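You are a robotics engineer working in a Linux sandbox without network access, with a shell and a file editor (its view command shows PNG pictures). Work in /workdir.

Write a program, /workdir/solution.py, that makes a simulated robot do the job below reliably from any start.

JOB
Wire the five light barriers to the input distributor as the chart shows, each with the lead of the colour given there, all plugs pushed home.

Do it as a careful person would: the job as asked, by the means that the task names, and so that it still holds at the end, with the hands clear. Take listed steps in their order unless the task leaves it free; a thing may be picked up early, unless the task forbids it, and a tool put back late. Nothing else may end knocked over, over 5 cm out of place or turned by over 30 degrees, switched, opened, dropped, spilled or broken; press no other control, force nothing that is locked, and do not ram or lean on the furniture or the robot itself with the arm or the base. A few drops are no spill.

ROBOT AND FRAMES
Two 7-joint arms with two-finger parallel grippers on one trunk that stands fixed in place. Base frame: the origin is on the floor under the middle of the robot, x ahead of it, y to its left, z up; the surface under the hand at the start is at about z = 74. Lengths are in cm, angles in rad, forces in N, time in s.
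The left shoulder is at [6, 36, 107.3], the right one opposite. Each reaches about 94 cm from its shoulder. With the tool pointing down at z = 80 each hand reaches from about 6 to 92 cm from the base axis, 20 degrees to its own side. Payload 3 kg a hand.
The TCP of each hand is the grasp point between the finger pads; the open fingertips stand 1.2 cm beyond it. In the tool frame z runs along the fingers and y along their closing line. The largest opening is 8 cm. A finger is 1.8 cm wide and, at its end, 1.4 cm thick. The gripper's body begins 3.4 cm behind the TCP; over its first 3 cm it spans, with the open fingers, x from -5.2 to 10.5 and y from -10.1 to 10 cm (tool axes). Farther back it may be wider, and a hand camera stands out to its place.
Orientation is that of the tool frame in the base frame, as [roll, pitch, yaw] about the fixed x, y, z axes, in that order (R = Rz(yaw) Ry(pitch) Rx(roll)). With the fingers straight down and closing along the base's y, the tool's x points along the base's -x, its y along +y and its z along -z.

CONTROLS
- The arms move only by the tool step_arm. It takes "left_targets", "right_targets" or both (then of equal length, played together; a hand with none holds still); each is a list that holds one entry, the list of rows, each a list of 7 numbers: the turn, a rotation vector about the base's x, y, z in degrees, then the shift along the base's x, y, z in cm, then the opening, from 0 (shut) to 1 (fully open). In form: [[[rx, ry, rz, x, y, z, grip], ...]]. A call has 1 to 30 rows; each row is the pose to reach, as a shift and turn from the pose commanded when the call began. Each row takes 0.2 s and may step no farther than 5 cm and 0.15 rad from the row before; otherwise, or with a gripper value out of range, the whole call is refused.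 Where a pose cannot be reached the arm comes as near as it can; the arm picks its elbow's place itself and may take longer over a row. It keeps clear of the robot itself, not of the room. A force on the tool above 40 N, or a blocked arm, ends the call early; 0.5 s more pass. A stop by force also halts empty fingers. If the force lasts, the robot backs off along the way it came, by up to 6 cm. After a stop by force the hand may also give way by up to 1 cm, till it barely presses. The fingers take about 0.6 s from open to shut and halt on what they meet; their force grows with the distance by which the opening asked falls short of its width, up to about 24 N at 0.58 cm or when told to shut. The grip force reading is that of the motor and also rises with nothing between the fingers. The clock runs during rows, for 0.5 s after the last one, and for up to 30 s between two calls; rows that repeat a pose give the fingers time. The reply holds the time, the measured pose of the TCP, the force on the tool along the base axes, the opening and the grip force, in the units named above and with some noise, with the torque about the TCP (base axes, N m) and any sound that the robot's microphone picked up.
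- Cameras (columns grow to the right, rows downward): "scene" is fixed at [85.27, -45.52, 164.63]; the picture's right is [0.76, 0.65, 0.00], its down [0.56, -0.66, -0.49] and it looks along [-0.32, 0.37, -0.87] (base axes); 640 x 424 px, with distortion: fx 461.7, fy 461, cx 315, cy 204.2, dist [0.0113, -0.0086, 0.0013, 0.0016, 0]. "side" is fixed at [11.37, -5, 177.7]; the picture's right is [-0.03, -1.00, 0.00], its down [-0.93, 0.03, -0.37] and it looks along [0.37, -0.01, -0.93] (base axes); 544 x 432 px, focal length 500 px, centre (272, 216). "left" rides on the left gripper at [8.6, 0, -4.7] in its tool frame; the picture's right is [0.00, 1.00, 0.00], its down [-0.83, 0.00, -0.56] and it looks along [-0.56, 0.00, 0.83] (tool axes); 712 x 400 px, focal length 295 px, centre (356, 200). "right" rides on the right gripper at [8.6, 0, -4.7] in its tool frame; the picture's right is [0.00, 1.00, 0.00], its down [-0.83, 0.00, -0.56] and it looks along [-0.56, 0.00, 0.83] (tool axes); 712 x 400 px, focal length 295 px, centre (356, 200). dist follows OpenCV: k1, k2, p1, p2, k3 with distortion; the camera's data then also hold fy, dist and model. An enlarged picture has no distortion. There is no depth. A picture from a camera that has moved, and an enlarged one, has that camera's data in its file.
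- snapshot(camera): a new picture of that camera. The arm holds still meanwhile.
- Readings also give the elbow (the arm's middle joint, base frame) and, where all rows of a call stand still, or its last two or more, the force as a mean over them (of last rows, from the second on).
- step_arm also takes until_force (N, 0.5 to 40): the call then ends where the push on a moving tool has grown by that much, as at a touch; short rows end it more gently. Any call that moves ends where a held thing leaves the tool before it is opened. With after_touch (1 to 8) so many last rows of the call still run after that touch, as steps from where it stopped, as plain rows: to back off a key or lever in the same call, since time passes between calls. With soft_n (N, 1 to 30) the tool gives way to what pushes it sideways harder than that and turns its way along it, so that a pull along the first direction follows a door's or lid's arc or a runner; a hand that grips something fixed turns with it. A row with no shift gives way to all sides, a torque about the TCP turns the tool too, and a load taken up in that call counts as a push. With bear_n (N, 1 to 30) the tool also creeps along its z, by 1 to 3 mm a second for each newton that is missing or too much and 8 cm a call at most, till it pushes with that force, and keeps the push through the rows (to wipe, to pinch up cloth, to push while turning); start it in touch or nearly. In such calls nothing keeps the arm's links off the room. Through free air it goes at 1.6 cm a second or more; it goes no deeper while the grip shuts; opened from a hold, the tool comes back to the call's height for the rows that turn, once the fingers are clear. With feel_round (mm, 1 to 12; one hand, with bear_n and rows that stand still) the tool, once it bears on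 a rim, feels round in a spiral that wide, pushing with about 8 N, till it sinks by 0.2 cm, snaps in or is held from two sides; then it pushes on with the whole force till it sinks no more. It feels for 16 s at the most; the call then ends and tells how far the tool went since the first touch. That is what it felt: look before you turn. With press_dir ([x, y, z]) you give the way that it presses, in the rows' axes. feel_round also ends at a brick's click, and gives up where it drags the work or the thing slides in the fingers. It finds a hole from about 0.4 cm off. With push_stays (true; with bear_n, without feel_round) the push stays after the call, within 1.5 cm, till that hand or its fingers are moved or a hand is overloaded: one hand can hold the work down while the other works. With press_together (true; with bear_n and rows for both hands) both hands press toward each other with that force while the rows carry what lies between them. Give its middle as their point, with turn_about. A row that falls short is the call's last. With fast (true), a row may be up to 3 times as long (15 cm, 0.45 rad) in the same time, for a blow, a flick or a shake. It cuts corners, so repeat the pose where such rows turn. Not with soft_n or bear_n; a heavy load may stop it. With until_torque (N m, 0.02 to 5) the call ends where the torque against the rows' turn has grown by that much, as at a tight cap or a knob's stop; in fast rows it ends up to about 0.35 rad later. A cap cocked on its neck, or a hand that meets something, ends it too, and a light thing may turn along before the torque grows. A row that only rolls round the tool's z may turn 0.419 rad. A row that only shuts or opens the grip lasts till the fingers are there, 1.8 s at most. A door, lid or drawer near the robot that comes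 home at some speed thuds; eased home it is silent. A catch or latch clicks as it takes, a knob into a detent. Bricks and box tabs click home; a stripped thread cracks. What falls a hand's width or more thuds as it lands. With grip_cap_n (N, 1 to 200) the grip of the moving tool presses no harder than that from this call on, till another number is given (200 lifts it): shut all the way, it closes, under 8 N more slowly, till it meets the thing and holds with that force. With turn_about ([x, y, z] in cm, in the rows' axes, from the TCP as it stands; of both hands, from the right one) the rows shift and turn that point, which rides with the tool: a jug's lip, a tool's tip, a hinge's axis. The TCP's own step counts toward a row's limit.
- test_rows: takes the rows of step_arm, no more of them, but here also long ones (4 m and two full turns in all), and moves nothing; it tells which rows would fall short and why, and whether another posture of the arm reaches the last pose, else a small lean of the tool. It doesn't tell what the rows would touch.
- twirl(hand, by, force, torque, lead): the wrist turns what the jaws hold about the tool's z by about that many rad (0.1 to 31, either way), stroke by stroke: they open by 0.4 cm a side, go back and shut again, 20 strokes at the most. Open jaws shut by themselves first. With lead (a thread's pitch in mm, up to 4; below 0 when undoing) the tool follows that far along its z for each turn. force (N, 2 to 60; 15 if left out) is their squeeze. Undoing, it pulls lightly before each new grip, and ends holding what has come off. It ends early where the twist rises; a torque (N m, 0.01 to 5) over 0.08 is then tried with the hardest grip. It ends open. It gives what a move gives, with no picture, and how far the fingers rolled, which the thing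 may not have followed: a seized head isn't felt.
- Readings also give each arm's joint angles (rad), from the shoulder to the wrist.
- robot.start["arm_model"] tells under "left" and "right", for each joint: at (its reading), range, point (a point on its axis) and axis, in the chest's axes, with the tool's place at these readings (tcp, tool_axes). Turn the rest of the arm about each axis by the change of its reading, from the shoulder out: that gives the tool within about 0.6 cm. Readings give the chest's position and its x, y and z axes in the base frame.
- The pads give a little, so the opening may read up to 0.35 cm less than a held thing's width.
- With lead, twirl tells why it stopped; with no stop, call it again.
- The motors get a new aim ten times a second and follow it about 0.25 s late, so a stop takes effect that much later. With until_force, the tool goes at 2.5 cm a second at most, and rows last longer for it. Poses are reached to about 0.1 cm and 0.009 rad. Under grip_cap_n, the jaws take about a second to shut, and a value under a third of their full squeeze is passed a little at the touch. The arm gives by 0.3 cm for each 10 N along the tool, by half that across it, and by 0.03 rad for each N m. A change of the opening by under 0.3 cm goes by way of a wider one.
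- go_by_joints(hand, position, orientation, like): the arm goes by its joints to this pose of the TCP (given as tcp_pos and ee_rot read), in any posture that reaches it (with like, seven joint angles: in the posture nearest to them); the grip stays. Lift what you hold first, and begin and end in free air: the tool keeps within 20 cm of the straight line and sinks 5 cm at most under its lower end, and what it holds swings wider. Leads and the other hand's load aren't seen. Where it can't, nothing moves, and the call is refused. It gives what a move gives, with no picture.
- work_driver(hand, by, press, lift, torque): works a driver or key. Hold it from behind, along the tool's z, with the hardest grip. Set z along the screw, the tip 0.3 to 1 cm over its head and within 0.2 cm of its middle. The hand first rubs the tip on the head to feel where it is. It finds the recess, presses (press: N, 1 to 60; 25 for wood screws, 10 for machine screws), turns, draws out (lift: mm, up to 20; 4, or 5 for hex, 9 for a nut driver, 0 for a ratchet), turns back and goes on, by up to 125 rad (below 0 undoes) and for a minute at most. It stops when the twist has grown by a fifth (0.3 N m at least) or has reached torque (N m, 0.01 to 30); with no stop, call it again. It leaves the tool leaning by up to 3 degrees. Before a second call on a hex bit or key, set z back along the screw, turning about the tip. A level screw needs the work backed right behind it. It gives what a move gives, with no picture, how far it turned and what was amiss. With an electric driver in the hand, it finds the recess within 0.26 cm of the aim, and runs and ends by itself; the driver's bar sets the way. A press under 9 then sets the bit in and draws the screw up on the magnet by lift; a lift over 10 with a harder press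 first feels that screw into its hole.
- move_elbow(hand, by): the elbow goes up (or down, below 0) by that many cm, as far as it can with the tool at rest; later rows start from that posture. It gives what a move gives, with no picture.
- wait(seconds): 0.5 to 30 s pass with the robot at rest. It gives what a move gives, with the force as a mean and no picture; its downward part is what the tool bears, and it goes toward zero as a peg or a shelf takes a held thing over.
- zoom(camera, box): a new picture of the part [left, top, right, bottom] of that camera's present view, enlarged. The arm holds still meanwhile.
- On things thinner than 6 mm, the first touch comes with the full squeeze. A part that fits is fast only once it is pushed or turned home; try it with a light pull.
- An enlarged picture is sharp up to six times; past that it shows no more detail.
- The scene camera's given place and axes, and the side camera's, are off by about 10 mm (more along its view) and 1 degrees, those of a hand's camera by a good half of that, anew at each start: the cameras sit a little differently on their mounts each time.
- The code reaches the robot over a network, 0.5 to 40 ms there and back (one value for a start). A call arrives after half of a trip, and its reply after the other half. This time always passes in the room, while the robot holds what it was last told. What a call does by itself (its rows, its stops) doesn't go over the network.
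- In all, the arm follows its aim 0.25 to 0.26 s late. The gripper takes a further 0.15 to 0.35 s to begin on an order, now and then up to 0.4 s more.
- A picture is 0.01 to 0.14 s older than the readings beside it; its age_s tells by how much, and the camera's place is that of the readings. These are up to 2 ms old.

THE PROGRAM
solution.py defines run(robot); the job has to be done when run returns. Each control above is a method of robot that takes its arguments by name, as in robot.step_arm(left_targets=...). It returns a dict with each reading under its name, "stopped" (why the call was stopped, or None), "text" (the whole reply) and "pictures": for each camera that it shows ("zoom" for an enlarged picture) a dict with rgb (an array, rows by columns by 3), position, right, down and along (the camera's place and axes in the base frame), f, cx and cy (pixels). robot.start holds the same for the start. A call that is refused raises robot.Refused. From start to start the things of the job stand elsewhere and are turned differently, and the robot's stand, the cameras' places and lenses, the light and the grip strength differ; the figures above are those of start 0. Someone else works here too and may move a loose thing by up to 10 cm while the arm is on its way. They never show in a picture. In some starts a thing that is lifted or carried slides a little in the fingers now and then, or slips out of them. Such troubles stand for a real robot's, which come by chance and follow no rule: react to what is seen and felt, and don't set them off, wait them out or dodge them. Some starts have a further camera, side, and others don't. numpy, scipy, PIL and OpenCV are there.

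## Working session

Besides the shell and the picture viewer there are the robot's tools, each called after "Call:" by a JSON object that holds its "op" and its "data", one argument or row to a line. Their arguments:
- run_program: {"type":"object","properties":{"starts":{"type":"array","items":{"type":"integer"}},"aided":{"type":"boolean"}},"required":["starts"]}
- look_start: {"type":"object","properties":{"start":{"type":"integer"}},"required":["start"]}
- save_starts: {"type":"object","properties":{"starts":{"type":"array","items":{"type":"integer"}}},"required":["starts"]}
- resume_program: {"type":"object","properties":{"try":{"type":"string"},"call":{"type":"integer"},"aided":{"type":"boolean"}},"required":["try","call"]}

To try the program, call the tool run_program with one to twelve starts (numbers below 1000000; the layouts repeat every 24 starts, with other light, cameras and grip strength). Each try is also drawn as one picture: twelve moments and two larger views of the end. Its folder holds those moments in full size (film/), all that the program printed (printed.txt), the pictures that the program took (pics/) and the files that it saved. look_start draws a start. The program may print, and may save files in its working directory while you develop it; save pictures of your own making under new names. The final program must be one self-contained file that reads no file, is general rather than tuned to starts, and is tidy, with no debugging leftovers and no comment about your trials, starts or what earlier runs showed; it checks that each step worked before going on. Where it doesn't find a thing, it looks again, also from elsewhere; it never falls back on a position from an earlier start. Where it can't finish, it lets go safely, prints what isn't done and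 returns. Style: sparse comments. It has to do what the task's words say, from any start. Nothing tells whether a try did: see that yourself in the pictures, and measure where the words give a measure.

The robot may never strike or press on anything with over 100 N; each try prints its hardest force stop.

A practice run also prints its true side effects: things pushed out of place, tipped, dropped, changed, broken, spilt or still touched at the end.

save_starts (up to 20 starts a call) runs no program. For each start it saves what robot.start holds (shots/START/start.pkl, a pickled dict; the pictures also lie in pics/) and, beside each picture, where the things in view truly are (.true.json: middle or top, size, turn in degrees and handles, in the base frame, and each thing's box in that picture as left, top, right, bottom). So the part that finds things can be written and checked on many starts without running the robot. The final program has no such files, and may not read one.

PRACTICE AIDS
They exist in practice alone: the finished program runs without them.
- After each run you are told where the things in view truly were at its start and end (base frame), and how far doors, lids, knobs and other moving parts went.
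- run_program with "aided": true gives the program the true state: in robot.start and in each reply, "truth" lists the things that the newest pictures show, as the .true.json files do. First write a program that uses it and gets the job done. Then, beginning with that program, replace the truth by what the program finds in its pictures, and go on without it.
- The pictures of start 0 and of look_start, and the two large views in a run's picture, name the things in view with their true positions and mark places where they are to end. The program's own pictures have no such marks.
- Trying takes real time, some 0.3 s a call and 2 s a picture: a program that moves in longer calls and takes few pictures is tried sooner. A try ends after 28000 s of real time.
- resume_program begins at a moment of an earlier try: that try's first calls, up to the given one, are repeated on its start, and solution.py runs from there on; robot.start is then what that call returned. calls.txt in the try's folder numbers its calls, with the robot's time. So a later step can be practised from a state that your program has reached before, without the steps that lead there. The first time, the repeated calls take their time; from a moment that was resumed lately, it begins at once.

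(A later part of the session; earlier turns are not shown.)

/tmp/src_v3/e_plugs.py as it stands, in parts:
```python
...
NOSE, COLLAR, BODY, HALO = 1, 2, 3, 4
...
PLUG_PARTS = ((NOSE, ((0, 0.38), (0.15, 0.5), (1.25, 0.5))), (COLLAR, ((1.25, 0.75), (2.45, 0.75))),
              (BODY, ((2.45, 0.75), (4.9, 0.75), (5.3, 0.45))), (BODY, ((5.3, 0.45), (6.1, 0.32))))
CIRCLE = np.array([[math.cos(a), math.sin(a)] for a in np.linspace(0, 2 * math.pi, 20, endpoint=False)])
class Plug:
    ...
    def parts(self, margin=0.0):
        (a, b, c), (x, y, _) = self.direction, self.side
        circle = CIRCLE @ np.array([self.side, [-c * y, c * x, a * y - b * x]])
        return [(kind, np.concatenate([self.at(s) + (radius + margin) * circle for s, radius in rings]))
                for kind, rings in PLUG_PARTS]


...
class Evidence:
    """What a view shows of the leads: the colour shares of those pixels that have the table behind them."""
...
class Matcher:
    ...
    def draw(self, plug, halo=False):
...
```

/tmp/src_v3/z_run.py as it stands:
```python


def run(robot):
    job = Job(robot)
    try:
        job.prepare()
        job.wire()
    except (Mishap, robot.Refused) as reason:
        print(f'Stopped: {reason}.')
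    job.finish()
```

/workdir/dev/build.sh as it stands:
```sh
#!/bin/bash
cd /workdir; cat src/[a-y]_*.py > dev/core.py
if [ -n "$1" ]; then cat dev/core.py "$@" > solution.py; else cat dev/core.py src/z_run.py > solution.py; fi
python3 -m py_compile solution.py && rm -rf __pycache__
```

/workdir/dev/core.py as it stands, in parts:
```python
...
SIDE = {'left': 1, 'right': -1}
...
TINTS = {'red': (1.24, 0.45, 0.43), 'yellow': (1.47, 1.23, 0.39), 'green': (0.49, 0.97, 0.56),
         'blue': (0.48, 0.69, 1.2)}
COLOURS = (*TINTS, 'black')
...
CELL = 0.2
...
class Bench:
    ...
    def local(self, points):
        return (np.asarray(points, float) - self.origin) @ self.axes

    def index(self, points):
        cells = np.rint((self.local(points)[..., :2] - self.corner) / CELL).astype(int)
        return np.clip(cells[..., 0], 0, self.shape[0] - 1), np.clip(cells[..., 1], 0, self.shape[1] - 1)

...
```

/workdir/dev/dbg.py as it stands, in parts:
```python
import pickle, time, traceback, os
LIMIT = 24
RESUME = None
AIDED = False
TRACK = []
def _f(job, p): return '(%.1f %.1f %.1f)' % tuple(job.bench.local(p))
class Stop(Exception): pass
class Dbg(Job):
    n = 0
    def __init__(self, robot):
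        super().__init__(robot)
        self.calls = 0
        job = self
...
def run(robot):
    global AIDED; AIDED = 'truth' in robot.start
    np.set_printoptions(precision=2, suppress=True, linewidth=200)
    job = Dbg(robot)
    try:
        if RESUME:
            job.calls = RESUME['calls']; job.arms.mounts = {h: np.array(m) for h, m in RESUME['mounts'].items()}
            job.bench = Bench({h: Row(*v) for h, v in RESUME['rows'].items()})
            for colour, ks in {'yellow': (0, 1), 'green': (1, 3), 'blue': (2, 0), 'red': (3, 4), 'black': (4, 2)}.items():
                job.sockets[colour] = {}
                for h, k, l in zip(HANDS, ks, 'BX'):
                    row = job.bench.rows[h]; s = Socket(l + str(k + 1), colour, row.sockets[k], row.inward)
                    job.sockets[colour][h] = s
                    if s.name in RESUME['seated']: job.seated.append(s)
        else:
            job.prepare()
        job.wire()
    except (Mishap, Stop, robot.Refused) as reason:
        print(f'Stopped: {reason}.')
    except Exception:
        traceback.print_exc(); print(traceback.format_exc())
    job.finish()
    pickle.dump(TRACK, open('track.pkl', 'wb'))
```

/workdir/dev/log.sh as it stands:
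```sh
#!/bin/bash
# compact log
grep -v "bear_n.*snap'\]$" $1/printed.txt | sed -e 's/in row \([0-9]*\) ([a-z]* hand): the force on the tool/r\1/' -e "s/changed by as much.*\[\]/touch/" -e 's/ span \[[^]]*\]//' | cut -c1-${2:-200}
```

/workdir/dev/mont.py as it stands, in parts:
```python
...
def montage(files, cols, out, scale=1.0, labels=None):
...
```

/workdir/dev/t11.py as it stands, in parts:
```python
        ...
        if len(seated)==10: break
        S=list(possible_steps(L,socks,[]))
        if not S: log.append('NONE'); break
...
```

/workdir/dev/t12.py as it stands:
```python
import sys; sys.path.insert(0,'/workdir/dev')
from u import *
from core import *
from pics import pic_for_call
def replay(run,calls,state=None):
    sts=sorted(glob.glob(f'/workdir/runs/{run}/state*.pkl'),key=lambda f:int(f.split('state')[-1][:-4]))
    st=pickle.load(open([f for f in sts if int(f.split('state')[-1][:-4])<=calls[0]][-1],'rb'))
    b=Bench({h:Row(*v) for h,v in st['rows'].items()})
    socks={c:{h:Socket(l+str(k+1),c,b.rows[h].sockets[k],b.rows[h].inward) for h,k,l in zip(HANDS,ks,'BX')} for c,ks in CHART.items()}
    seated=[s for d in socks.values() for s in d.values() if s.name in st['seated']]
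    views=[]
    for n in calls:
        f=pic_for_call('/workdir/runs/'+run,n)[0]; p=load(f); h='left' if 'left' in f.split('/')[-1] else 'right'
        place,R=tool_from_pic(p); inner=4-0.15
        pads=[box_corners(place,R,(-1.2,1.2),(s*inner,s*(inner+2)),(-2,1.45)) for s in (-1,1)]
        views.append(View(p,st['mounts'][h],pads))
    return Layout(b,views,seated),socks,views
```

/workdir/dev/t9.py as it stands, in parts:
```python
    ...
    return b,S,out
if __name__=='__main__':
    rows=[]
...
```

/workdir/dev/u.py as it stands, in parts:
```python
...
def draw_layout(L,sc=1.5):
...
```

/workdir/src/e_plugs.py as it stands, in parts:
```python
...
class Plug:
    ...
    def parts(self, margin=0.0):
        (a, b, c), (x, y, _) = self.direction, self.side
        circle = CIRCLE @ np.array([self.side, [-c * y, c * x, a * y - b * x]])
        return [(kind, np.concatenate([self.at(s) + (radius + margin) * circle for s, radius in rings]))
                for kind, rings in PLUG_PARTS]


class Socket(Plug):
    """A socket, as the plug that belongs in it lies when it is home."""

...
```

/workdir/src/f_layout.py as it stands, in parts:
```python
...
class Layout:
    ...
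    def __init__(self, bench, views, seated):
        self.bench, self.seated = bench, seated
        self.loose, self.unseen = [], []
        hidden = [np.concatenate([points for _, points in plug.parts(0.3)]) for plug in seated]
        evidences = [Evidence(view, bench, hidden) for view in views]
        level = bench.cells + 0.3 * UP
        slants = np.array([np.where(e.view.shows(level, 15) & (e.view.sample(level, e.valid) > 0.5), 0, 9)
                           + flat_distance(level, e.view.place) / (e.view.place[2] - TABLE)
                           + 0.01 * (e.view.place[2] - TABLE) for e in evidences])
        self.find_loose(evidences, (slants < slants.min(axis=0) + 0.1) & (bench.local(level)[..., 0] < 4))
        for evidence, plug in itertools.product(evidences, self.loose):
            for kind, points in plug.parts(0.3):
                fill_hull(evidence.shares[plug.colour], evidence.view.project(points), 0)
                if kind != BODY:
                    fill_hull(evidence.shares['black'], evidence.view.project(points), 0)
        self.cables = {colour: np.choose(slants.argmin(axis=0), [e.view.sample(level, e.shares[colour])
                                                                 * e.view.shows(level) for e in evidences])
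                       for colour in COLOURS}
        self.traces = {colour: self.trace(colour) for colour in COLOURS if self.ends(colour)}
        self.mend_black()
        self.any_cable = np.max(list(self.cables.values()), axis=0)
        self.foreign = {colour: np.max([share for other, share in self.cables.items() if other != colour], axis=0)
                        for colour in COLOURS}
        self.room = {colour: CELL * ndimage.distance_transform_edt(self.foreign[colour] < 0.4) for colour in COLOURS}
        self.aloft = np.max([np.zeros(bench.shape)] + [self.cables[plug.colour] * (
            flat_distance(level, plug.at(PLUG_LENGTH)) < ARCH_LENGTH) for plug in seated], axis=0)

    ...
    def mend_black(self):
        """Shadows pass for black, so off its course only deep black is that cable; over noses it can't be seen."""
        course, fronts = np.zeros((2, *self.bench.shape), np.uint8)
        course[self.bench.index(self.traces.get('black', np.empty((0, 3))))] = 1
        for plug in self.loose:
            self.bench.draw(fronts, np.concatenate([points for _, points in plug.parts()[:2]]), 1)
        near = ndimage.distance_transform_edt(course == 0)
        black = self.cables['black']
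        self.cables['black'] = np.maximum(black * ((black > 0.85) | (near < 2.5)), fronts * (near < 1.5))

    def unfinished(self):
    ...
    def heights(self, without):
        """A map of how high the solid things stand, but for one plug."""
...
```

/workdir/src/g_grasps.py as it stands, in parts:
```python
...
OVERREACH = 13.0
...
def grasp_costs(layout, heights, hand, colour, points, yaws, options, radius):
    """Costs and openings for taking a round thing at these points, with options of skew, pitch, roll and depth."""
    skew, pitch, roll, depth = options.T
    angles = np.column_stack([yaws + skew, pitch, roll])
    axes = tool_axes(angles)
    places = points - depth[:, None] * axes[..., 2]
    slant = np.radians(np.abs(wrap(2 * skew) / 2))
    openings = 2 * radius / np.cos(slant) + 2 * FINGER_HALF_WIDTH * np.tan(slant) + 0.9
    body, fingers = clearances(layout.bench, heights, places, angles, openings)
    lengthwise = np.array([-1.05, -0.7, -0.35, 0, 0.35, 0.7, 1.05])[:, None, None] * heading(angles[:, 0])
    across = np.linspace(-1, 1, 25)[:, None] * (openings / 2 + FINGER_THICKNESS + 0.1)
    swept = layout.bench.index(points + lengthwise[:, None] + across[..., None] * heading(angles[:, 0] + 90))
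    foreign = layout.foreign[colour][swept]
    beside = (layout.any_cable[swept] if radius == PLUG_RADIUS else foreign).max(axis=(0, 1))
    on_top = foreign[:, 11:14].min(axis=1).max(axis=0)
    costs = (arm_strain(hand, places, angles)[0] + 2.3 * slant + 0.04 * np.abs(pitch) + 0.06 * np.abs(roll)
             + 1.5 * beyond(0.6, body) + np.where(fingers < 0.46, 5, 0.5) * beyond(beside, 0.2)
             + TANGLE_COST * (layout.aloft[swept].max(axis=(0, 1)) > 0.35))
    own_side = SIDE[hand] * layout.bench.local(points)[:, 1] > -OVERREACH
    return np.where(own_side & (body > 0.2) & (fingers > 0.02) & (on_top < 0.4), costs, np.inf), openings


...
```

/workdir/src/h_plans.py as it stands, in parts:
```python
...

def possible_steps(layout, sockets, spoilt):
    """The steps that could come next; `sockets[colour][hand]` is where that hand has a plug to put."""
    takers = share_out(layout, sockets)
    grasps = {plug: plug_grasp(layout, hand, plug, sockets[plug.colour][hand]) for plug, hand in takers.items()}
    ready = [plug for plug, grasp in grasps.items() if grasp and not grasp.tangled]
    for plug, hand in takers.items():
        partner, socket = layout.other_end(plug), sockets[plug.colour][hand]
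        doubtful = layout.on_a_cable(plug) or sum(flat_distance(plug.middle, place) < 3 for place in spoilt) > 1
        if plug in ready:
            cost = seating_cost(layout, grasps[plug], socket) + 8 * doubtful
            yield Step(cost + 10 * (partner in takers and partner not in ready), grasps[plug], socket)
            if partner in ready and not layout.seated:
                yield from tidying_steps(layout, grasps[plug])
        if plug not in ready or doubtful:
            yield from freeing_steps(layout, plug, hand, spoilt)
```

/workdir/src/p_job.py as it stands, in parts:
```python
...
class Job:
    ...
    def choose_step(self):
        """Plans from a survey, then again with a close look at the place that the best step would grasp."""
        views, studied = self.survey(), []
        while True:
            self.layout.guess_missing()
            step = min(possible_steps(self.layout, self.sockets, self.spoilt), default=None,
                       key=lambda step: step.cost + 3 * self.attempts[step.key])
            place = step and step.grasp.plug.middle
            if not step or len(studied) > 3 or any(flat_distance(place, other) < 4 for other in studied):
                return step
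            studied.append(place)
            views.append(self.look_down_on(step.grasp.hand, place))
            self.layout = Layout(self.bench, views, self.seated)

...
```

View /workdir/view/m.png

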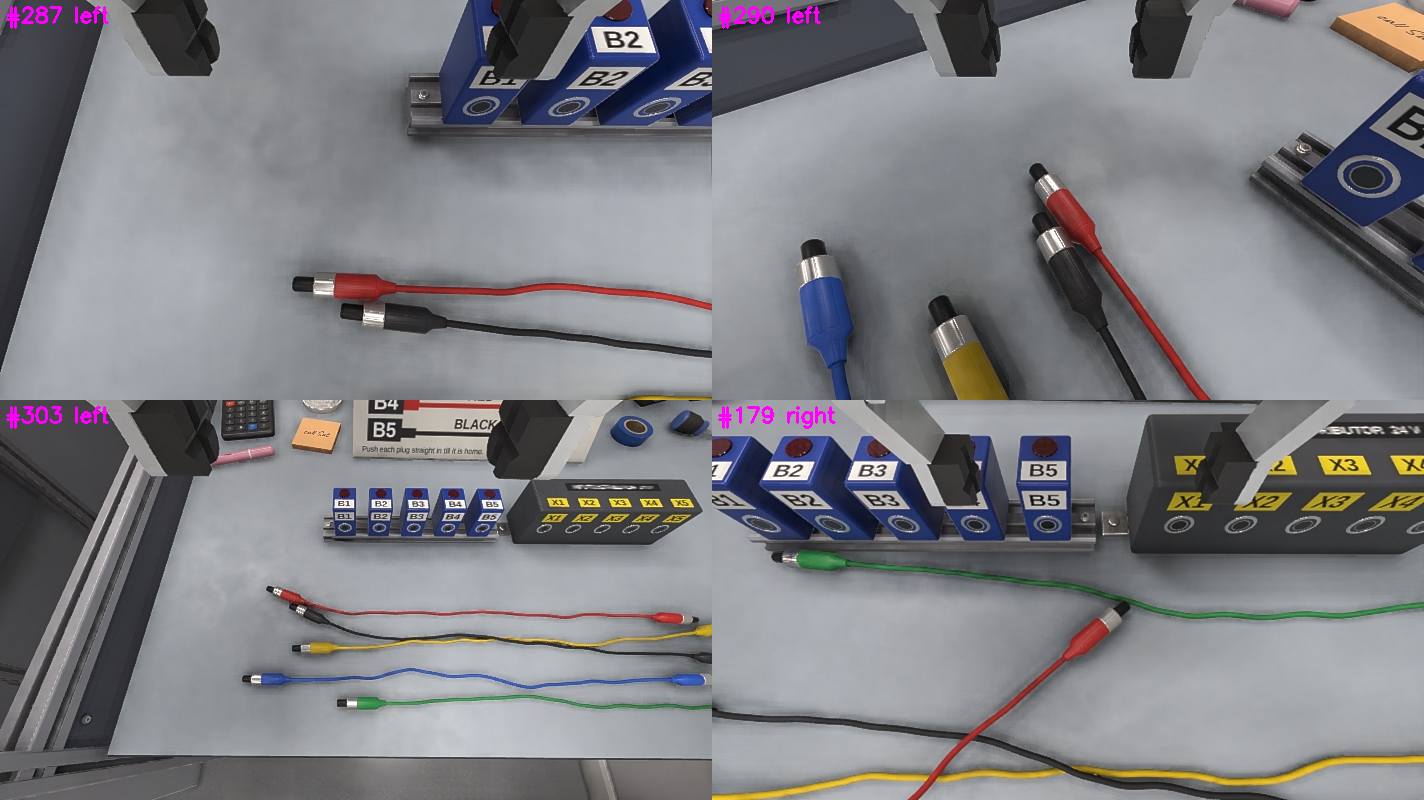

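```bash
cd /workdir; python3 - <<'E'
import re
def sub(f,a,b):
    s=open(f).read(); assert s.count(a)==1,(f,a,s.count(a)); open(f,'w').write(s.replace(a,b))
sub('src/f_layout.py','''        """Shadows pass for black, so off its course only deep black is that cable; over noses it can't be seen."""
        course, fronts = np.zeros((2, *self.bench.shape), np.uint8)
        course[self.bench.index(self.traces.get('black', np.empty((0, 3))))] = 1
        for plug in self.loose:
            self.bench.draw(fronts, np.concatenate([points for _, points in plug.parts()[:2]]), 1)
        near = ndimage.distance_transform_edt(course == 0)
        black = self.cables['black']
        self.cables['black'] = np.maximum(black * ((black > 0.85) | (near < 2.5)), fronts * (near < 1.5))
''','''        """Takes the shadows beside other leads out of the black cable's map, and fills it in over the plugs' noses."""
        course, fronts, others = np.zeros((3, *self.bench.shape), np.uint8)
        course[self.bench.index(self.traces.get('black', np.empty((0, 3))))] = 1
        others[np.max([self.cables[colour] for colour in TINTS], axis=0) > 0.3] = 1
        for plug in self.loose:
            self.bench.draw(fronts, plug.outline()[:len(CIRCLE) * 5], 1)
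            self.bench.draw(others, plug.outline(), 1)
        near, black = ndimage.distance_transform_edt(course == 0), self.cables['black']
        apart = (black > 0.85) & (CELL * ndimage.distance_transform_edt(others == 0) > 1)
        apart = ndimage.binary_propagation(apart & (near >= 2.5), mask=black > 0.85) & (near >= 2.5)
        self.cables['black'] = np.maximum(black * (apart | (near < 2.5)), fronts * (near < 1.5))
''')
sub('src/f_layout.py','''self.bench.draw(fronts, plug.outline()[:len(CIRCLE) * 5], 1)''','''self.bench.draw(fronts, plug.outline(kinds=(NOSE, COLLAR)), 1)''')
sub('src/f_layout.py','''hidden = [np.concatenate([points for _, points in plug.parts(0.3)]) for plug in seated]
        evidences = [Evidence(view, bench, hidden) for view in views]''','''evidences = [Evidence(view, bench, [plug.outline(0.3) for plug in seated]) for view in views]''')
sub('src/e_plugs.py','''                for kind, rings in PLUG_PARTS]
''','''                for kind, rings in PLUG_PARTS]

    def outline(self, margin=0.0, kinds=(NOSE, COLLAR, BODY)):
        return np.concatenate([points for kind, points in self.parts(margin) if kind in kinds])
''')
sub('src/g_grasps.py','''    own_side = SIDE[hand] * layout.bench.local(points)[:, 1] > -OVERREACH
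    return np.where(own_side & (body > 0.2) & (fingers > 0.02) & (on_top < 0.4), costs, np.inf), openings''',
'''    own_side = SIDE[hand] * layout.bench.local(points)[:, 1] > -OVERREACH
    alone = (on_top < 0.4) & (heights[swept][1:-1, 6:-6].max(axis=(0, 1)) == 0)
    return np.where(own_side & alone & (body > 0.2) & (fingers > 0.02), costs, np.inf), openings''')
sub('src/h_plans.py','''def possible_steps(layout, sockets, spoilt):''','''def possible_steps(layout, sockets, spoilt, handled):''')
sub('src/h_plans.py','''            if partner in ready and not layout.seated:''','''            if partner in ready and not layout.seated and plug.colour not in handled:''')
sub('src/p_job.py','''            step = min(possible_steps(self.layout, self.sockets, self.spoilt), default=None,
                       key=lambda step: step.cost + 3 * self.attempts[step.key])''','''            handled = {colour for colour, _, _ in self.attempts}
            step = min(possible_steps(self.layout, self.sockets, self.spoilt, handled), default=None,
                       key=lambda step: step.cost + 3 * self.attempts[step.key])''')
sub('dev/t11.py','possible_steps(L,socks,[])','possible_steps(L,socks,[],{k[0] for k in att})')
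E
dev/build.sh dev/dbg.py
cat > dev/t13.py <<'E'
# stray evidence off each colour's trace, over all layouts that a run made
import sys,re; sys.path.insert(0,'/workdir/dev')
from t12 import *
def looks(run):
    out=[]
    for l in open(f'/workdir/runs/{run}/printed.txt'):
        m=re.match(r'SURVEY #(\d+)',l)
        if m: n=int(m[1]); cur=[n-1,n]; out.append(cur)
        m=re.match(r'STEP',l)
        if m: cur=[]
        m=re.match(r'   close #(\d+)',l)
        if m: cur.append(int(m[1]))
    return out
if __name__=='__main__':
  for run in sys.argv[1:]:
    ims=[]
    for calls in looks(run):
        L,socks,V=replay(run,calls); b=L.bench; s=[]
        for c in COLOURS:
            if c not in L.traces: continue
            m=np.ones(b.shape,bool); m[b.index(L.traces[c])]=0
            stray=(L.cables[c]>0.4)&(ndimage.distance_transform_edt(m)>3.5)
            if stray.sum(): s.append('%s %d'%(c[:3],stray.sum()))
        print(run,calls,len(L.seated),s); ims.append(draw_layout(L))
    montage([cv2.resize(i,None,fx=0.75,fy=0.75,interpolation=cv2.INTER_AREA) for i in ims],4,'/workdir/view/m_%s.png'%run[-2:])
E
python3 dev/t13.py 017_start31 > /tmp/a.txt & python3 dev/t13.py 017_start32 > /tmp/b.txt; wait; cat /tmp/a.txt /tmp/b.txt
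```

```text
017_start31 [32, 33, 36] 0 ['bla 1']
017_start31 [62, 63, 66] 0 ['bla 174']
017_start31 [89, 90, 93] 0 ['bla 26']
017_start31 [138, 139, 142] 0 ['bla 14']
017_start31 [162, 163, 166] 0 ['bla 8']
017_start31 [183, 184, 187] 0 ['bla 3']
017_start31 [235, 236, 240, 243] 0 ['bla 9']
017_start31 [263, 264, 267, 270] 0 []
017_start31 [292, 293, 296, 299, 302, 305] 0 ['bla 9']
017_start31 [322, 323, 326, 329, 332] 0 ['bla 9']
017_start31 [352, 353, 356, 359, 362, 365] 0 ['bla 13']
017_start31 [385, 386, 390, 394, 397] 0 ['bla 5']
017_start31 [418, 419, 422] 0 []
017_start31 [442, 443, 446] 0 []
017_start31 [465, 466, 470, 473] 0 []
017_start31 [494, 495, 498, 502, 505] 0 ['bla 13']
017_start31 [522, 523, 526, 530] 0 []
017_start31 [548, 549, 552] 0 ['bla 1']
017_start31 [571, 572, 575, 578] 0 []
017_start31 [599, 600, 603, 607, 610] 0 ['bla 4']
017_start31 [627, 628, 631, 634] 0 ['bla 42']
017_start31 [653, 654, 658, 662] 0 ['bla 7']
017_start31 [683, 684, 687] 0 ['bla 57']
017_start31 [723, 724, 728] 0 ['bla 3']
017_start31 [748, 749, 752, 755] 0 []
017_start32 [38, 39, 42] 0 ['bla 157']
017_start32 [67, 68, 71] 0 ['bla 82']
017_start32 [94, 95, 98] 0 ['bla 59']
017_start32 [125, 126, 129] 0 ['bla 128']
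017_start32 [156, 157, 161] 0 ['yel 1', 'bla 27']
017_start32 [204, 205, 208] 0 ['bla 258']
017_start32 [235, 236, 240] 0 ['bla 23']
017_start32 [282, 283, 287] 0 []
017_start32 [303, 304, 307, 310, 313, 316] 0 ['bla 3']
017_start32 [335, 336, 339, 342] 0 []
017_start32 [360, 361, 364] 1 ['blu 23', 'bla 23']
017_start32 [386, 387, 390] 2 ['blu 34', 'bla 49']
017_start32 [410, 411, 414] 3 ['blu 33', 'bla 102']
017_start32 [434, 435, 438, 441] 4 ['blu 34', 'bla 163']
017_start32 [465, 466, 469] 5 ['gre 16', 'blu 33', 'bla 121']
017_start32 [491, 492, 495] 6 ['gre 27', 'blu 35', 'bla 142']
017_start32 [519, 520, 523] 7 ['red 26', 'gre 36', 'blu 17', 'bla 434']
017_start32 [542, 543, 546] 7 ['red 17', 'yel 1', 'gre 33', 'blu 37', 'bla 134']
017_start32 [567, 568, 571] 8 ['red 17', 'yel 31', 'gre 48', 'blu 33', 'bla 159']
017_start32 [591, 592, 595] 9 ['red 17', 'yel 37', 'gre 31', 'blu 30', 'bla 360']
```

View /workdir/view/m_32.png

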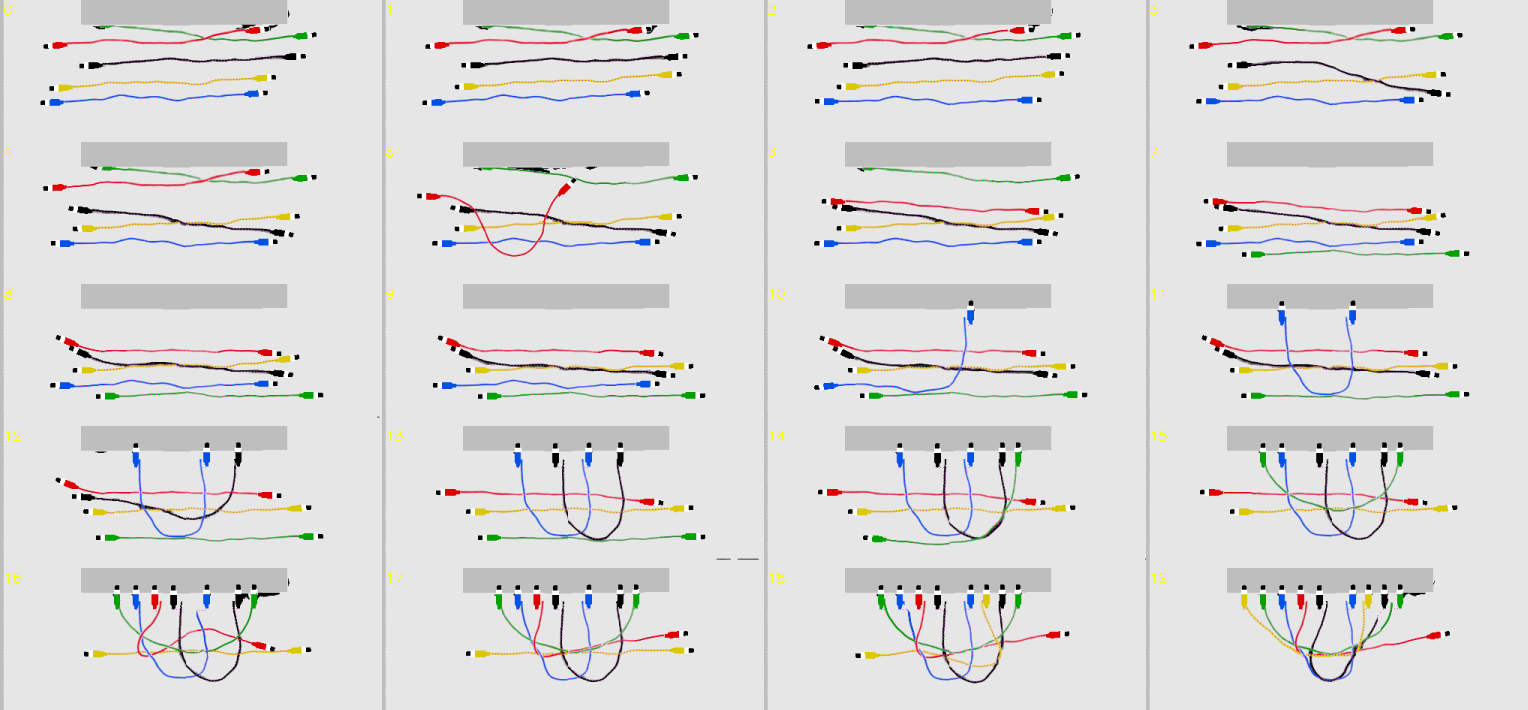

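```bash
cd /workdir; python3 - <<'E'
s=open('dev/dbg.py').read()
s=s.replace("TRACK = []\n","""TRACK = []
import builtins
LOG = []
def print(*a):
    LOG.append(' '.join(map(str, a)))
    with open('log.txt', 'a') as f: f.write(LOG[-1] + '\\n')
""",1)
s=s.replace("""    pickle.dump(TRACK, open('track.pkl', 'wb'))""","""    pickle.dump(TRACK, open('track.pkl', 'wb'))
    builtins.print(' '.join(l.split()[2].replace('/left/', '<').replace('/right/', '>') for l in LOG if l.startswith('STEP') and '/seat' not in l), '| seats', sum(l.startswith('STEP') and '/seat' in l for l in LOG), 'pushes', sum(l.startswith('   push') for l in LOG), 'leant', sum('leant' in l for l in LOG))
    for l in LOG:
        if l.startswith(('Trying', 'Stopped', 'Not done', 'All ten', 'PRESS', 'Traceback', 'NO STEP')): builtins.print(l[:400])""")
s=s.replace("LIMIT = 24","LIMIT = 28")
open('dev/dbg.py','w').write(s)
E
sed -i 's#printed.txt#log.txt#' dev/t13.py dev/log.sh; cat dev/log.sh; dev/build.sh dev/dbg.py
```

```text
#!/bin/bash
# compact log
grep -v "bear_n.*snap'\]$" $1/log.txt | sed -e 's/in row \([0-9]*\) ([a-z]* hand): the force on the tool/r\1/' -e "s/changed by as much.*\[\]/touch/" -e 's/ span \[[^]]*\]//' | cut -c1-${2:-200}
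```

Call:
{"op": "run_program", "data": {
  "starts": [31,33,34,35,36,37,38,39]
}}

```text
start 31: the program ran to its end; ended at 806 s after 436 calls; force stops 0; side effects: none; picture: runs/018_start31/film.png
truly, at the start (base frame, cm): yellow lead middle [57.3, 6.8, 74.3]; yellow plug middle [58.2, 34.4, 74.7], turned -2.0 degrees; yellow plug middle [56.5, -20.8, 74.7], turned -180.0 degrees; green lead middle [64.2, -4.3, 74.4]; green plug middle [70.5, 22.6, 74.7], turned -20.0 degrees; green plug middle [57.5, -31.1, 74.7], turned 162.0 degrees; blue lead middle [56.0, 5.9, 74.4]; blue plug middle [50.3, 32.9, 74.7], turned -169.0 degrees; blue plug middle [64.1, -20.3, 74.7], turned 24.0 degrees; red lead middle [69.5, -12.0, 74.3]; red plug middle [73.4, 15.3, 74.7], turned 165.0 degrees; red plug middle [68.0, -39.7, 74.7], turned -3.0 degrees; black lead middle [54.6, -7.1, 74.3]; black plug middle [56.3, 20.5, 74.7], turned -12.0 degrees; black plug middle [54.9, -34.7, 74.7], turned -179.0 degrees
truly, at the end (base frame, cm): yellow lead middle [61.6, 7.3, 75.7]; yellow plug middle [73.7, 24.0, 78.2], turned -90.0 degrees; yellow plug middle [73.6, -9.2, 78.2], turned -89.0 degrees; green lead middle [62.2, 0.7, 76.1]; green plug middle [73.7, 19.0, 78.2], turned -90.0 degrees; green plug middle [73.6, -17.6, 78.2], turned -90.0 degrees; blue lead middle [59.6, 2.3, 76.0]; blue plug middle [73.6, 14.0, 78.2], turned -92.0 degrees; blue plug middle [73.6, -5.0, 78.2], turned -90.0 degrees; red lead middle [60.9, -6.6, 75.8]; red plug middle [73.7, 9.0, 78.2], turned 95.0 degrees; red plug middle [73.6, -21.8, 78.2], turned -88.0 degrees; black lead middle [59.3, -3.9, 76.0]; black plug middle [73.6, 4.0, 78.2], turned -91.0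 degrees; black plug middle [73.6, -13.4, 78.2], turned -90.0 degrees
black<lay blue>lay green>spread red>spread | seats 10 pushes 10 leant 0
All ten plugs are home.

start 33: the program ran to its end; ended at 931 s after 503 calls; force stops 0; side effects: none; picture: runs/018_start33/film.png
truly, at the start (base frame, cm): yellow lead middle [54.5, -19.0, 74.3]; yellow plug middle [53.8, 8.6, 74.7], turned 175.0 degrees; yellow plug middle [54.9, -46.7, 74.7], turned -4.0 degrees; green lead middle [65.0, -20.9, 74.3]; green plug middle [64.0, 6.7, 74.7], turned 2.0 degrees; green plug middle [65.7, -48.6, 74.7], turned -178.0 degrees; blue lead middle [48.1, -10.4, 74.3]; blue plug middle [43.9, 16.9, 74.7], turned 12.0 degrees; blue plug middle [48.7, -38.0, 74.7], turned 173.0 degrees; red lead middle [54.9, -22.4, 74.4]; red plug middle [60.0, 4.6, 74.7], turned -12.0 degrees; red plug middle [47.9, -49.1, 74.7], turned 167.0 degrees; black lead middle [52.0, -10.7, 74.5]; black plug middle [56.8, 16.2, 74.7], turned -9.0 degrees; black plug middle [46.9, -37.6, 74.7], turned 176.0 degrees
truly, at the end (base frame, cm): yellow lead middle [57.6, -5.2, 75.8]; yellow plug middle [68.6, 14.0, 78.2], turned 90.0 degrees; yellow plug middle [68.6, -19.2, 78.2], turned -94.0 degrees; green lead middle [57.7, -8.2, 76.0]; green plug middle [68.6, 9.0, 78.2], turned -90.0 degrees; green plug middle [68.6, -27.6, 78.2], turned -90.0 degrees; blue lead middle [54.3, -6.1, 76.1]; blue plug middle [68.6, 4.0, 78.2], turned -89.0 degrees; blue plug middle [68.6, -15.0, 78.2], turned 91.0 degrees; red lead middle [57.1, -14.2, 75.8]; red plug middle [68.6, -1.0, 78.2], turned -88.0 degrees; red plug middle [68.6, -31.8, 78.2], turned -90.0 degrees; black lead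 middle [54.9, -12.0, 75.5]; black plug middle [68.6, -6.0, 78.2], turned 88.0 degrees; black plug middle [68.6, -23.4, 78.2], turned -90.0 degrees
red<lay green>spread black<spread yellow<lay blue<lay blue<spread red>lay | seats 10 pushes 10 leant 0
Trying again: the other black plug did not come free.
All ten plugs are home.

start 34: the program ran to its end; ended at 927 s after 497 calls; force stops 0; side effects: none; picture: runs/018_start34/film.png
truly, at the start (base frame, cm): yellow lead middle [58.6, -3.7, 74.3]; yellow plug middle [58.3, 24.0, 74.7], turned 0.0 degrees; yellow plug middle [58.6, -31.3, 74.7], turned -180.0 degrees; green lead middle [65.4, -11.1, 74.3]; green plug middle [65.2, 16.6, 74.7], turned 0.0 degrees; green plug middle [65.1, -38.7, 74.7], turned 178.0 degrees; blue lead middle [53.4, 8.7, 74.4]; blue plug middle [55.1, 36.2, 74.7], turned -4.0 degrees; blue plug middle [51.0, -18.8, 74.7], turned 176.0 degrees; red lead middle [68.0, 0.0, 74.3]; red plug middle [70.9, 27.5, 74.7], turned -6.0 degrees; red plug middle [61.9, -26.8, 74.7], turned 158.0 degrees; black lead middle [53.4, -0.1, 74.3]; black plug middle [51.3, 27.4, 74.7], turned 4.0 degrees; black plug middle [55.1, -27.7, 74.7], turned -176.0 degrees
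truly, at the end (base frame, cm): yellow lead middle [63.7, 4.0, 75.8]; yellow plug middle [73.7, 24.0, 78.2], turned 88.0 degrees; yellow plug middle [73.6, -9.2, 78.2], turned 93.0 degrees; green lead middle [62.9, -0.1, 76.3]; green plug middle [73.7, 19.0, 78.2], turned -89.0 degrees; green plug middle [73.6, -17.6, 78.2], turned 89.0 degrees; blue lead middle [60.1, 1.3, 75.7]; blue plug middle [73.6, 14.0, 78.2], turned -89.0 degrees; blue plug middle [73.6, -5.0, 78.2], turned -91.0 degrees; red lead middle [62.5, -4.0, 76.5]; red plug middle [73.6, 9.0, 78.2], turned 90.0 degrees; red plug middle [73.6, -21.8, 78.2], turned -89.0 degrees; black lead middle [59.4, -3.3, 75.7]; black plug middle [73.6, 4.0, 78.2], turned -81.0 degrees; black plug middle [73.6, -13.4, 78.2], turned -90.0 degrees
red<lay green>spread black>lay red<spread red>lay red<lay | seats 11 pushes 10 leant 0
Trying again: the fingers landed on something.
Trying again: the lead slipped out of the fingers.
Trying again: the other red plug did not come free.
All ten plugs are home.

start 35: the program ran to its end; ended at 761 s after 399 calls; force stops 0; side effects: none; picture: runs/018_start35/film.png
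truly, at the start (base frame, cm): yellow lead middle [61.9, 4.7, 74.3]; yellow plug middle [65.0, 32.2, 74.7], turned -7.0 degrees; yellow plug middle [58.5, -22.7, 74.7], turned 173.0 degrees; green lead middle [71.4, -7.9, 74.3]; green plug middle [70.7, 19.7, 74.7], turned 1.0 degrees; green plug middle [71.8, -35.6, 74.7], turned -179.0 degrees; blue lead middle [49.8, -3.4, 74.3]; blue plug middle [50.0, 24.2, 74.7], turned -1.0 degrees; blue plug middle [49.3, -31.1, 74.7], turned 179.0 degrees; red lead middle [66.2, -15.8, 74.3]; red plug middle [65.2, 11.8, 74.7], turned 2.0 degrees; red plug middle [66.8, -43.5, 74.7], turned -178.0 degrees; black lead middle [56.2, -16.5, 74.3]; black plug middle [54.5, 11.1, 74.7], turned 3.0 degrees; black plug middle [57.5, -44.1, 74.7], turned -177.0 degrees
truly, at the end (base frame, cm): yellow lead middle [61.5, 1.8, 75.9]; yellow plug middle [73.7, 19.0, 78.2], turned -90.0 degrees; yellow plug middle [73.6, -14.2, 78.2], turned -87.0 degrees; green lead middle [62.5, -4.7, 75.9]; green plug middle [73.6, 14.0, 78.2], turned -93.0 degrees; green plug middle [73.6, -22.6, 78.2], turned -21.0 degrees; blue lead middle [59.6, -2.8, 75.9]; blue plug middle [73.6, 9.0, 78.2], turned -91.0 degrees; blue plug middle [73.6, -10.0, 78.2], turned -90.0 degrees; red lead middle [62.4, -9.3, 75.8]; red plug middle [73.6, 4.0, 78.2], turned -92.0 degrees; red plug middle [73.6, -26.8, 78.2], turned -90.0 degrees; black lead middle [59.3, -9.6, 76.1]; black plug middle [73.6, -1.0, 78.2], turned -94.0 degrees; black plug middle [73.6, -18.4, 78.2], turned -89.0 degrees
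black<lay yellow>lay red>spread green>spread | seats 10 pushes 10 leant 0
All ten plugs are home.

start 36: the program ran to its end; ended at 684 s after 368 calls; force stops 0; side effects: none; picture: runs/018_start36/film.png
truly, at the start (base frame, cm): yellow lead middle [63.3, 1.4, 74.3]; yellow plug middle [62.7, 29.1, 74.7], turned 1.0 degrees; yellow plug middle [63.5, -26.2, 74.7], turned -179.0 degrees; green lead middle [74.0, -15.7, 74.3]; green plug middle [73.2, 11.7, 74.7], turned 1.0 degrees; green plug middle [74.2, -43.3, 74.7], turned -179.0 degrees; blue lead middle [54.8, 1.4, 74.3]; blue plug middle [54.2, 29.0, 74.7], turned 1.0 degrees; blue plug middle [55.0, -26.3, 74.7], turned -179.0 degrees; red lead middle [73.5, -14.7, 74.4]; red plug middle [68.3, 12.5, 74.7], turned 7.0 degrees; red plug middle [78.8, -41.8, 74.7], turned -172.0 degrees; black lead middle [61.4, -11.3, 74.3]; black plug middle [58.7, 16.2, 74.7], turned 5.0 degrees; black plug middle [63.8, -38.8, 74.7], turned -175.0 degrees
truly, at the end (base frame, cm): yellow lead middle [67.7, -0.5, 75.9]; yellow plug middle [78.6, 19.0, 78.2], turned -90.0 degrees; yellow plug middle [78.6, -14.2, 78.2], turned -94.0 degrees; green lead middle [67.5, -4.4, 75.9]; green plug middle [78.6, 14.0, 78.2], turned -91.0 degrees; green plug middle [78.6, -22.6, 78.2], turned 86.0 degrees; blue lead middle [64.6, -2.4, 75.9]; blue plug middle [78.6, 9.0, 78.2], turned -90.0 degrees; blue plug middle [78.6, -10.0, 78.2], turned -90.0 degrees; red lead middle [66.7, -10.1, 75.6]; red plug middle [78.6, 4.0, 78.2], turned -89.0 degrees; red plug middle [78.6, -26.8, 78.2], turned -88.0 degrees; black lead middle [64.9, -6.7, 76.0]; black plug middle [78.6, -1.0, 78.2],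 turned -90.0 degrees; black plug middle [78.6, -18.4, 78.2], turned -90.0 degrees
yellow>lay red>lay green>spread | seats 10 pushes 10 leant 0
All ten plugs are home.

start 37: the program ran to its end; ended at 823 s after 446 calls; force stops 0; side effects: none; picture: runs/018_start37/film.png
truly, at the start (base frame, cm): yellow lead middle [49.9, 8.0, 74.3]; yellow plug middle [50.5, 35.5, 74.7], turned -3.0 degrees; yellow plug middle [49.5, -19.3, 74.7], turned 168.0 degrees; green lead middle [60.0, 5.8, 74.4]; green plug middle [65.0, 32.5, 74.7], turned -1.0 degrees; green plug middle [55.8, -21.0, 74.7], turned 173.0 degrees; blue lead middle [41.8, 7.4, 74.3]; blue plug middle [41.4, 35.1, 74.7], turned 0.0 degrees; blue plug middle [41.8, -20.2, 74.7], turned -180.0 degrees; red lead middle [61.1, -8.6, 74.3]; red plug middle [59.9, 18.9, 74.7], turned -1.0 degrees; red plug middle [60.4, -36.1, 74.7], turned 179.0 degrees; black lead middle [48.7, 1.3, 74.4]; black plug middle [51.7, 28.4, 74.7], turned 2.0 degrees; black plug middle [47.7, -25.8, 74.7], turned -171.0 degrees; wiring chart middle [86.3, -1.5, 87.3], turned -96.0 degrees
truly, at the end (base frame, cm): yellow lead middle [53.1, 4.4, 75.9]; yellow plug middle [63.6, 24.0, 78.1], turned -88.0 degrees; yellow plug middle [63.6, -9.2, 78.2], turned 68.0 degrees; green lead middle [52.3, 0.5, 76.5]; green plug middle [63.7, 19.0, 78.2], turned -90.0 degrees; green plug middle [63.6, -17.6, 78.2], turned 91.0 degrees; blue lead middle [49.4, 3.9, 75.7]; blue plug middle [63.7, 14.0, 78.2], turned -89.0 degrees; blue plug middle [63.6, -5.0, 78.2], turned -88.0 degrees; red lead middle [51.5, -4.7, 75.8]; red plug middle [63.6, 9.0, 78.2], turned -88.0 degrees; red plug middle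 [63.6, -21.8, 78.2], turned -92.0 degrees; black lead middle [50.0, -1.6, 76.0]; black plug middle [63.6, 4.0, 78.2], turned 88.0 degrees; black plug middle [63.6, -13.4, 78.2], turned -89.0 degrees
black<lay yellow>lay green<spread red>spread green>spread | seats 10 pushes 10 leant 2
Trying again: stopped in row 2 (left hand): the arm was blocked; the commanded pose is now the measured one.
All ten plugs are home.

start 38: the program ran to its end; ended at 1109 s after 606 calls; force stops 0; side effects: none; picture: runs/018_start38/film.png
truly, at the start (base frame, cm): yellow lead middle [64.9, -20.9, 74.4]; yellow plug middle [66.6, 6.6, 74.7], turned -5.0 degrees; yellow plug middle [61.7, -48.3, 74.7], turned 168.0 degrees; green lead middle [67.3, -2.6, 74.4]; green plug middle [69.1, 24.9, 74.7], turned -6.0 degrees; green plug middle [64.9, -30.1, 74.7], turned 174.0 degrees; blue lead middle [49.6, -3.2, 74.3]; blue plug middle [52.4, 24.3, 74.7], turned -6.0 degrees; blue plug middle [46.4, -30.7, 74.7], turned 174.0 degrees; red lead middle [63.1, -10.3, 74.3]; red plug middle [64.7, 17.2, 74.7], turned -3.0 degrees; red plug middle [55.9, -36.6, 74.7], turned 151.0 degrees; black lead middle [55.1, -10.1, 74.3]; black plug middle [59.2, 17.2, 74.7], turned -9.0 degrees; black plug middle [50.6, -37.4, 74.7], turned 171.0 degrees
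truly, at the end (base frame, cm): yellow lead middle [58.6, -4.3, 75.3]; yellow plug middle [68.6, 14.0, 78.1], turned -87.0 degrees; yellow plug middle [68.6, -19.2, 78.2], turned -89.0 degrees; green lead middle [57.6, -9.0, 75.7]; green plug middle [68.6, 9.0, 78.2], turned -90.0 degrees; green plug middle [68.6, -27.6, 78.2], turned -94.0 degrees; blue lead middle [55.5, -9.1, 76.0]; blue plug middle [68.6, 4.0, 78.2], turned -88.0 degrees; blue plug middle [68.6, -15.0, 78.2], turned 91.0 degrees; red lead middle [58.2, -14.5, 76.5]; red plug middle [68.6, -1.0, 78.2], turned 91.0 degrees; red plug middle [68.6, -31.8, 78.2], turned -90.0 degrees; black lead middle [54.4, -13.6, 75.8]; black plug middle [68.6, -6.0, 78.2], turned -89.0 degrees; black plug middle [68.6, -23.4, 78.2], turned 69.0 degrees
black<lay red>spread yellow>spread green<lay green<spread red>pull blue>lay red<lay | seats 12 pushes 10 leant 4
Trying again: stopped in row 2 (left hand): the arm was blocked; the commanded pose is now the measured one.
Trying again: stopped in row 2 (left hand): the arm was blocked; the commanded pose is now the measured one.
All ten plugs are home.

start 39: the program ran to its end; ended at 765 s after 401 calls; force stops 0; side effects: none; picture: runs/018_start39/film.png
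truly, at the start (base frame, cm): yellow lead middle [70.5, 1.3, 74.5]; yellow plug middle [64.2, 28.2, 74.7], turned -170.0 degrees; yellow plug middle [77.0, -25.4, 74.7], turned 3.0 degrees; green lead middle [71.5, -20.5, 74.3]; green plug middle [73.0, 6.8, 74.7], turned 9.0 degrees; green plug middle [68.6, -47.9, 74.7], turned 174.0 degrees; blue lead middle [55.3, -2.5, 74.3]; blue plug middle [55.8, 25.2, 74.7], turned -1.0 degrees; blue plug middle [54.5, -30.1, 74.7], turned 179.0 degrees; red lead middle [66.1, -17.7, 74.3]; red plug middle [66.7, 9.9, 74.7], turned 0.0 degrees; red plug middle [64.8, -45.3, 74.7], turned 178.0 degrees; black lead middle [66.1, 0.9, 74.3]; black plug middle [70.2, 28.1, 74.7], turned 0.0 degrees; black plug middle [61.0, -26.3, 74.7], turned 170.0 degrees
truly, at the end (base frame, cm): yellow lead middle [66.4, -3.4, 76.3]; yellow plug middle [78.6, 14.0, 78.3], turned -95.0 degrees; yellow plug middle [78.6, -19.2, 78.2], turned -89.0 degrees; green lead middle [67.7, -9.8, 75.7]; green plug middle [78.6, 9.0, 78.2], turned -89.0 degrees; green plug middle [78.6, -27.6, 78.2], turned 92.0 degrees; blue lead middle [65.2, -8.8, 75.8]; blue plug middle [78.6, 4.0, 78.2], turned -91.0 degrees; blue plug middle [78.6, -15.0, 78.2], turned -91.0 degrees; red lead middle [66.2, -16.3, 75.6]; red plug middle [78.6, -1.0, 78.2], turned -88.0 degrees; red plug middle [78.6, -31.8, 78.2], turned -92.0 degrees; black lead middle [66.2, -11.1, 75.7]; black plug middle [78.7, -6.0, 78.2], turned -90.0 degrees; black plug middle [78.6, -23.4, 78.2], turned 85.0 degrees
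red<lay yellow<spread black>lay green>spread | seats 10 pushes 10 leant 0
Trying again: the fingers landed on something.
All ten plugs are home.
```

```bash
cd /workdir; for s in 37 38; do echo == $s; grep -B4 -A3 "leant" runs/018_start$s/log.txt | cut -c1-330 | sed 's/|0\.[0-9]*//g'; done; echo; grep -B3 -A2 "landed\|slipped" runs/018_start3[49]/log.txt -h | cut -c1-250| sed 's/|0\.[0-9]*//g'; cat dev/track.py
```

```text
== 37
STEP 1.9 yellow/right/lay  (-15.2 -18.8 0.8) s3.7 k10 p0 r0 d0.96 c2.0 to (-13.0 -26.3 1.8) -89
SURVEY #87 t=126 bla(-17,-24,-90) bla(-20,30,92) blu(-23,-20,-89) blu(-24,34,90) gre(-9,-20,-97) gre(-0,31,91) red(-5,18,90) red(-5,-35,-91) yel(-13,-27,-88) yel(-15,26,91) 
   close #90 (-0.0 31.1 0.8) from (-4.0 30.5 20.4)
STEP 4.0 green/left/spread  (0.0 31.2 0.8) s3.5 k180 p-12 r0 d0.68 c1.1 tow (-20.5 21.1 20.0)>(-24.0 34.0 20.0) rest (-12.2 -9.4 0.8)
   #94 l [] [65.03, 31.7, 81.75] [0.4, -0.1, 0.2] 2.36 in row 2 (left hand): the arm was blocked; the commanded pose is no ['the left forearm leant on something, up to 29 N']
Trying again: stopped in row 2 (left hand): the arm was blocked; the commanded pose is now the measured one.
   #95 l [] [64.91, 31.71, 81.84] [0.6, 0.1, 0.1] 2.36 in row 2 (left hand): the arm was blocked; the commanded pose is no ['the left forearm leant on something, up to 21 N']
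GAPS #98  | least q -
SURVEY #101 t=154 bla(-20,30,94) bla(-17,-24,-90) blu(-24,34,90) blu(-23,-20,-90) gre(-9,-20,-98) gre(-0,31,90) red(-5,18,90) red(-5,-35,-91) yel(-13,-27,-88) yel(-15,27,90) 
   close #104 (-4.7 -35.4 0.8) from (-5.1 -34.8 20.3)
== 38
   push #387 True sank 1.34 off [ 0.27 -0.22  0.21] w 1.34 pitch 0.0
SURVEY #392 t=694 bla(-12,28,84) bla(-18,-25,-110) gre(-14,-21,-88) gre(-8,31,80) red(-18,20,140) yel(-23,-20,-116) 
   close #395 (-17.6 20.2 0.7) from (-17.7 19.7 19.7)
STEP 11.1 red/left/seat B4 (-17.6 20.2 0.7) s3.7 k0 p0 r0 d0.68 c2.1
   #400 l [] [52.47, 10.47, 78.64] [-1.0, 0.3, 0.1] 2.38 in row 2 (left hand): the arm was blocked; the commanded pose is no ['the left forearm leant on something, up to 26 N']
Trying again: stopped in row 2 (left hand): the arm was blocked; the commanded pose is now the measured one.
   #401 l [] [52.51, 10.66, 87.77] [0.4, -0.3, 0.0] 2.38  ['the left forearm leant on something, up to 18 N']
GAPS #406 B1 0.05 B3 0.01 X1 -0.07 X5 -0.11 | least q 0.65
SURVEY #410 t=728 bla(-12,28,83) bla(-18,-25,-110) gre(-14,-21,-89) gre(-8,31,80) red(-18,20,140) yel(-23,-20,-116) 
   close #413 (-17.6 20.2 0.7) from (-17.6 19.8 19.7)
STEP 11.0 red/left/seat B4 (-17.7 20.1 0.7) s3.7 k0 p0 r0 d0.68 c2.0
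   #418 l [] [52.53, 10.23, 78.11] [-0.8, -0.7, 1.0] 2.35 in row 2 (left hand): the arm was blocked; the commanded pose is no ['the left forearm leant on something, up to 13 N']
Trying again: stopped in row 2 (left hand): the arm was blocked; the commanded pose is now the measured one.
   #419 l [] [52.72, 10.23, 88.06] [-0.1, -0.4, 0.6] 2.35  ['the left forearm leant on something, up to 10 N']
GAPS #424 B1 0.05 B3 0.03 X1 -0.07 X5 -0.11 | least q 0.66
SURVEY #428 t=763 bla(-12,28,83) bla(-18,-25,-109) gre(-14,-21,-88) gre(-8,31,80) red(-18,20,140) yel(-23,-20,-116) 
   close #431 (-17.6 20.2 0.7) from (-17.6 19.5 19.9)

STEP 15.4 yellow/right/seat X2 (-16.2 -30.9 0.7) s3.7 k0 p0 r0 d0.96 c1.4
   #253 r ['until_force'] [58.73, -30.52, 76.59] [-0.3, -0.6, 0.4] 2.43 in row 8 (right hand): the force on the tool changed by as much as  []
   lower #254 left 0.99
Trying again: the fingers landed on something.
GAPS #259 B2 -0.05 B3 0.01 B5 -0.03 X4 -0.07 X1 -0.03 | least q 0.59
SURVEY #263 t=470 bla(-19,-32,-85) red(-15,-24,-97) red(-15,29,112) yel(-17,23,91) yel(-16,-31,-90) 
   close #266 (-19.3 -32.1 0.7) from (-19.3 -32.0 21.1)
STEP 8.1 black/right/lay  (-19.1 -32.1 0.7) s1.1 k140 p0 r0 d0.68 c3.9 to (-21.4 -34.9 1.5) 80
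Trying again: the lead slipped out of the fingers.
GAPS #283 B2 -0.01 B3 -0.01 B5 -0.01 X4 -0.07 X1 -0.07 | least q 0.59
SURVEY #286 t=511 bla(-22,-32,-81) red(-14,29,100) red(-5,-23,-58) yel(-17,20,89) yel(-2,-30,-48) 
--
STEP 1.5 red/left/lay  (-13.2 18.8 0.8) s3.7 k0 p-9 r0 d0.68 c4.7 to (-17.0 26.2 1.5) 92
   #40 l ['until_force'] [66.73, 8.79, 76.04] [0.2, -0.3, 2.3] 2.43 in row 7 (left hand): the force on the tool changed by as much as w []
   lower #41 left 0.66
Trying again: the fingers landed on something.
GAPS #46  | least q 0.13
SURVEY #49 t=55 bla(-19,-16,-99) bla(-10,37,88) blu(-24,34,89) blu(-26,-20,-90) gre(-7,16,100) gre(-11,-37,-96) red(-13,19,91) red(-15,-35,-93) yel(-3,-15,-86) yel(-16,37,101) 
import pickle,sys,numpy as np
np.set_printoptions(precision=2,suppress=True,linewidth=200)
T=pickle.load(open('/workdir/runs/%s/track.pkl'%sys.argv[1],'rb'))
for h in sys.argv[2].split(','):
    last=None
    for n,name,t,d in T:
        q,e,p,r=d[h]
        if len(sys.argv)>3 and not int(sys.argv[3])<=n<=int(sys.argv[4]): continue
        if last is None or np.abs(np.array(q)-last).max()>0.08:
            print(h[0],n,name[:8],'q',np.array(q),'elbow',np.round(e),'tcp',np.round(p),'yaw %.0f'%((np.degrees(r[2]))%360-180)); last=np.array(q)
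```

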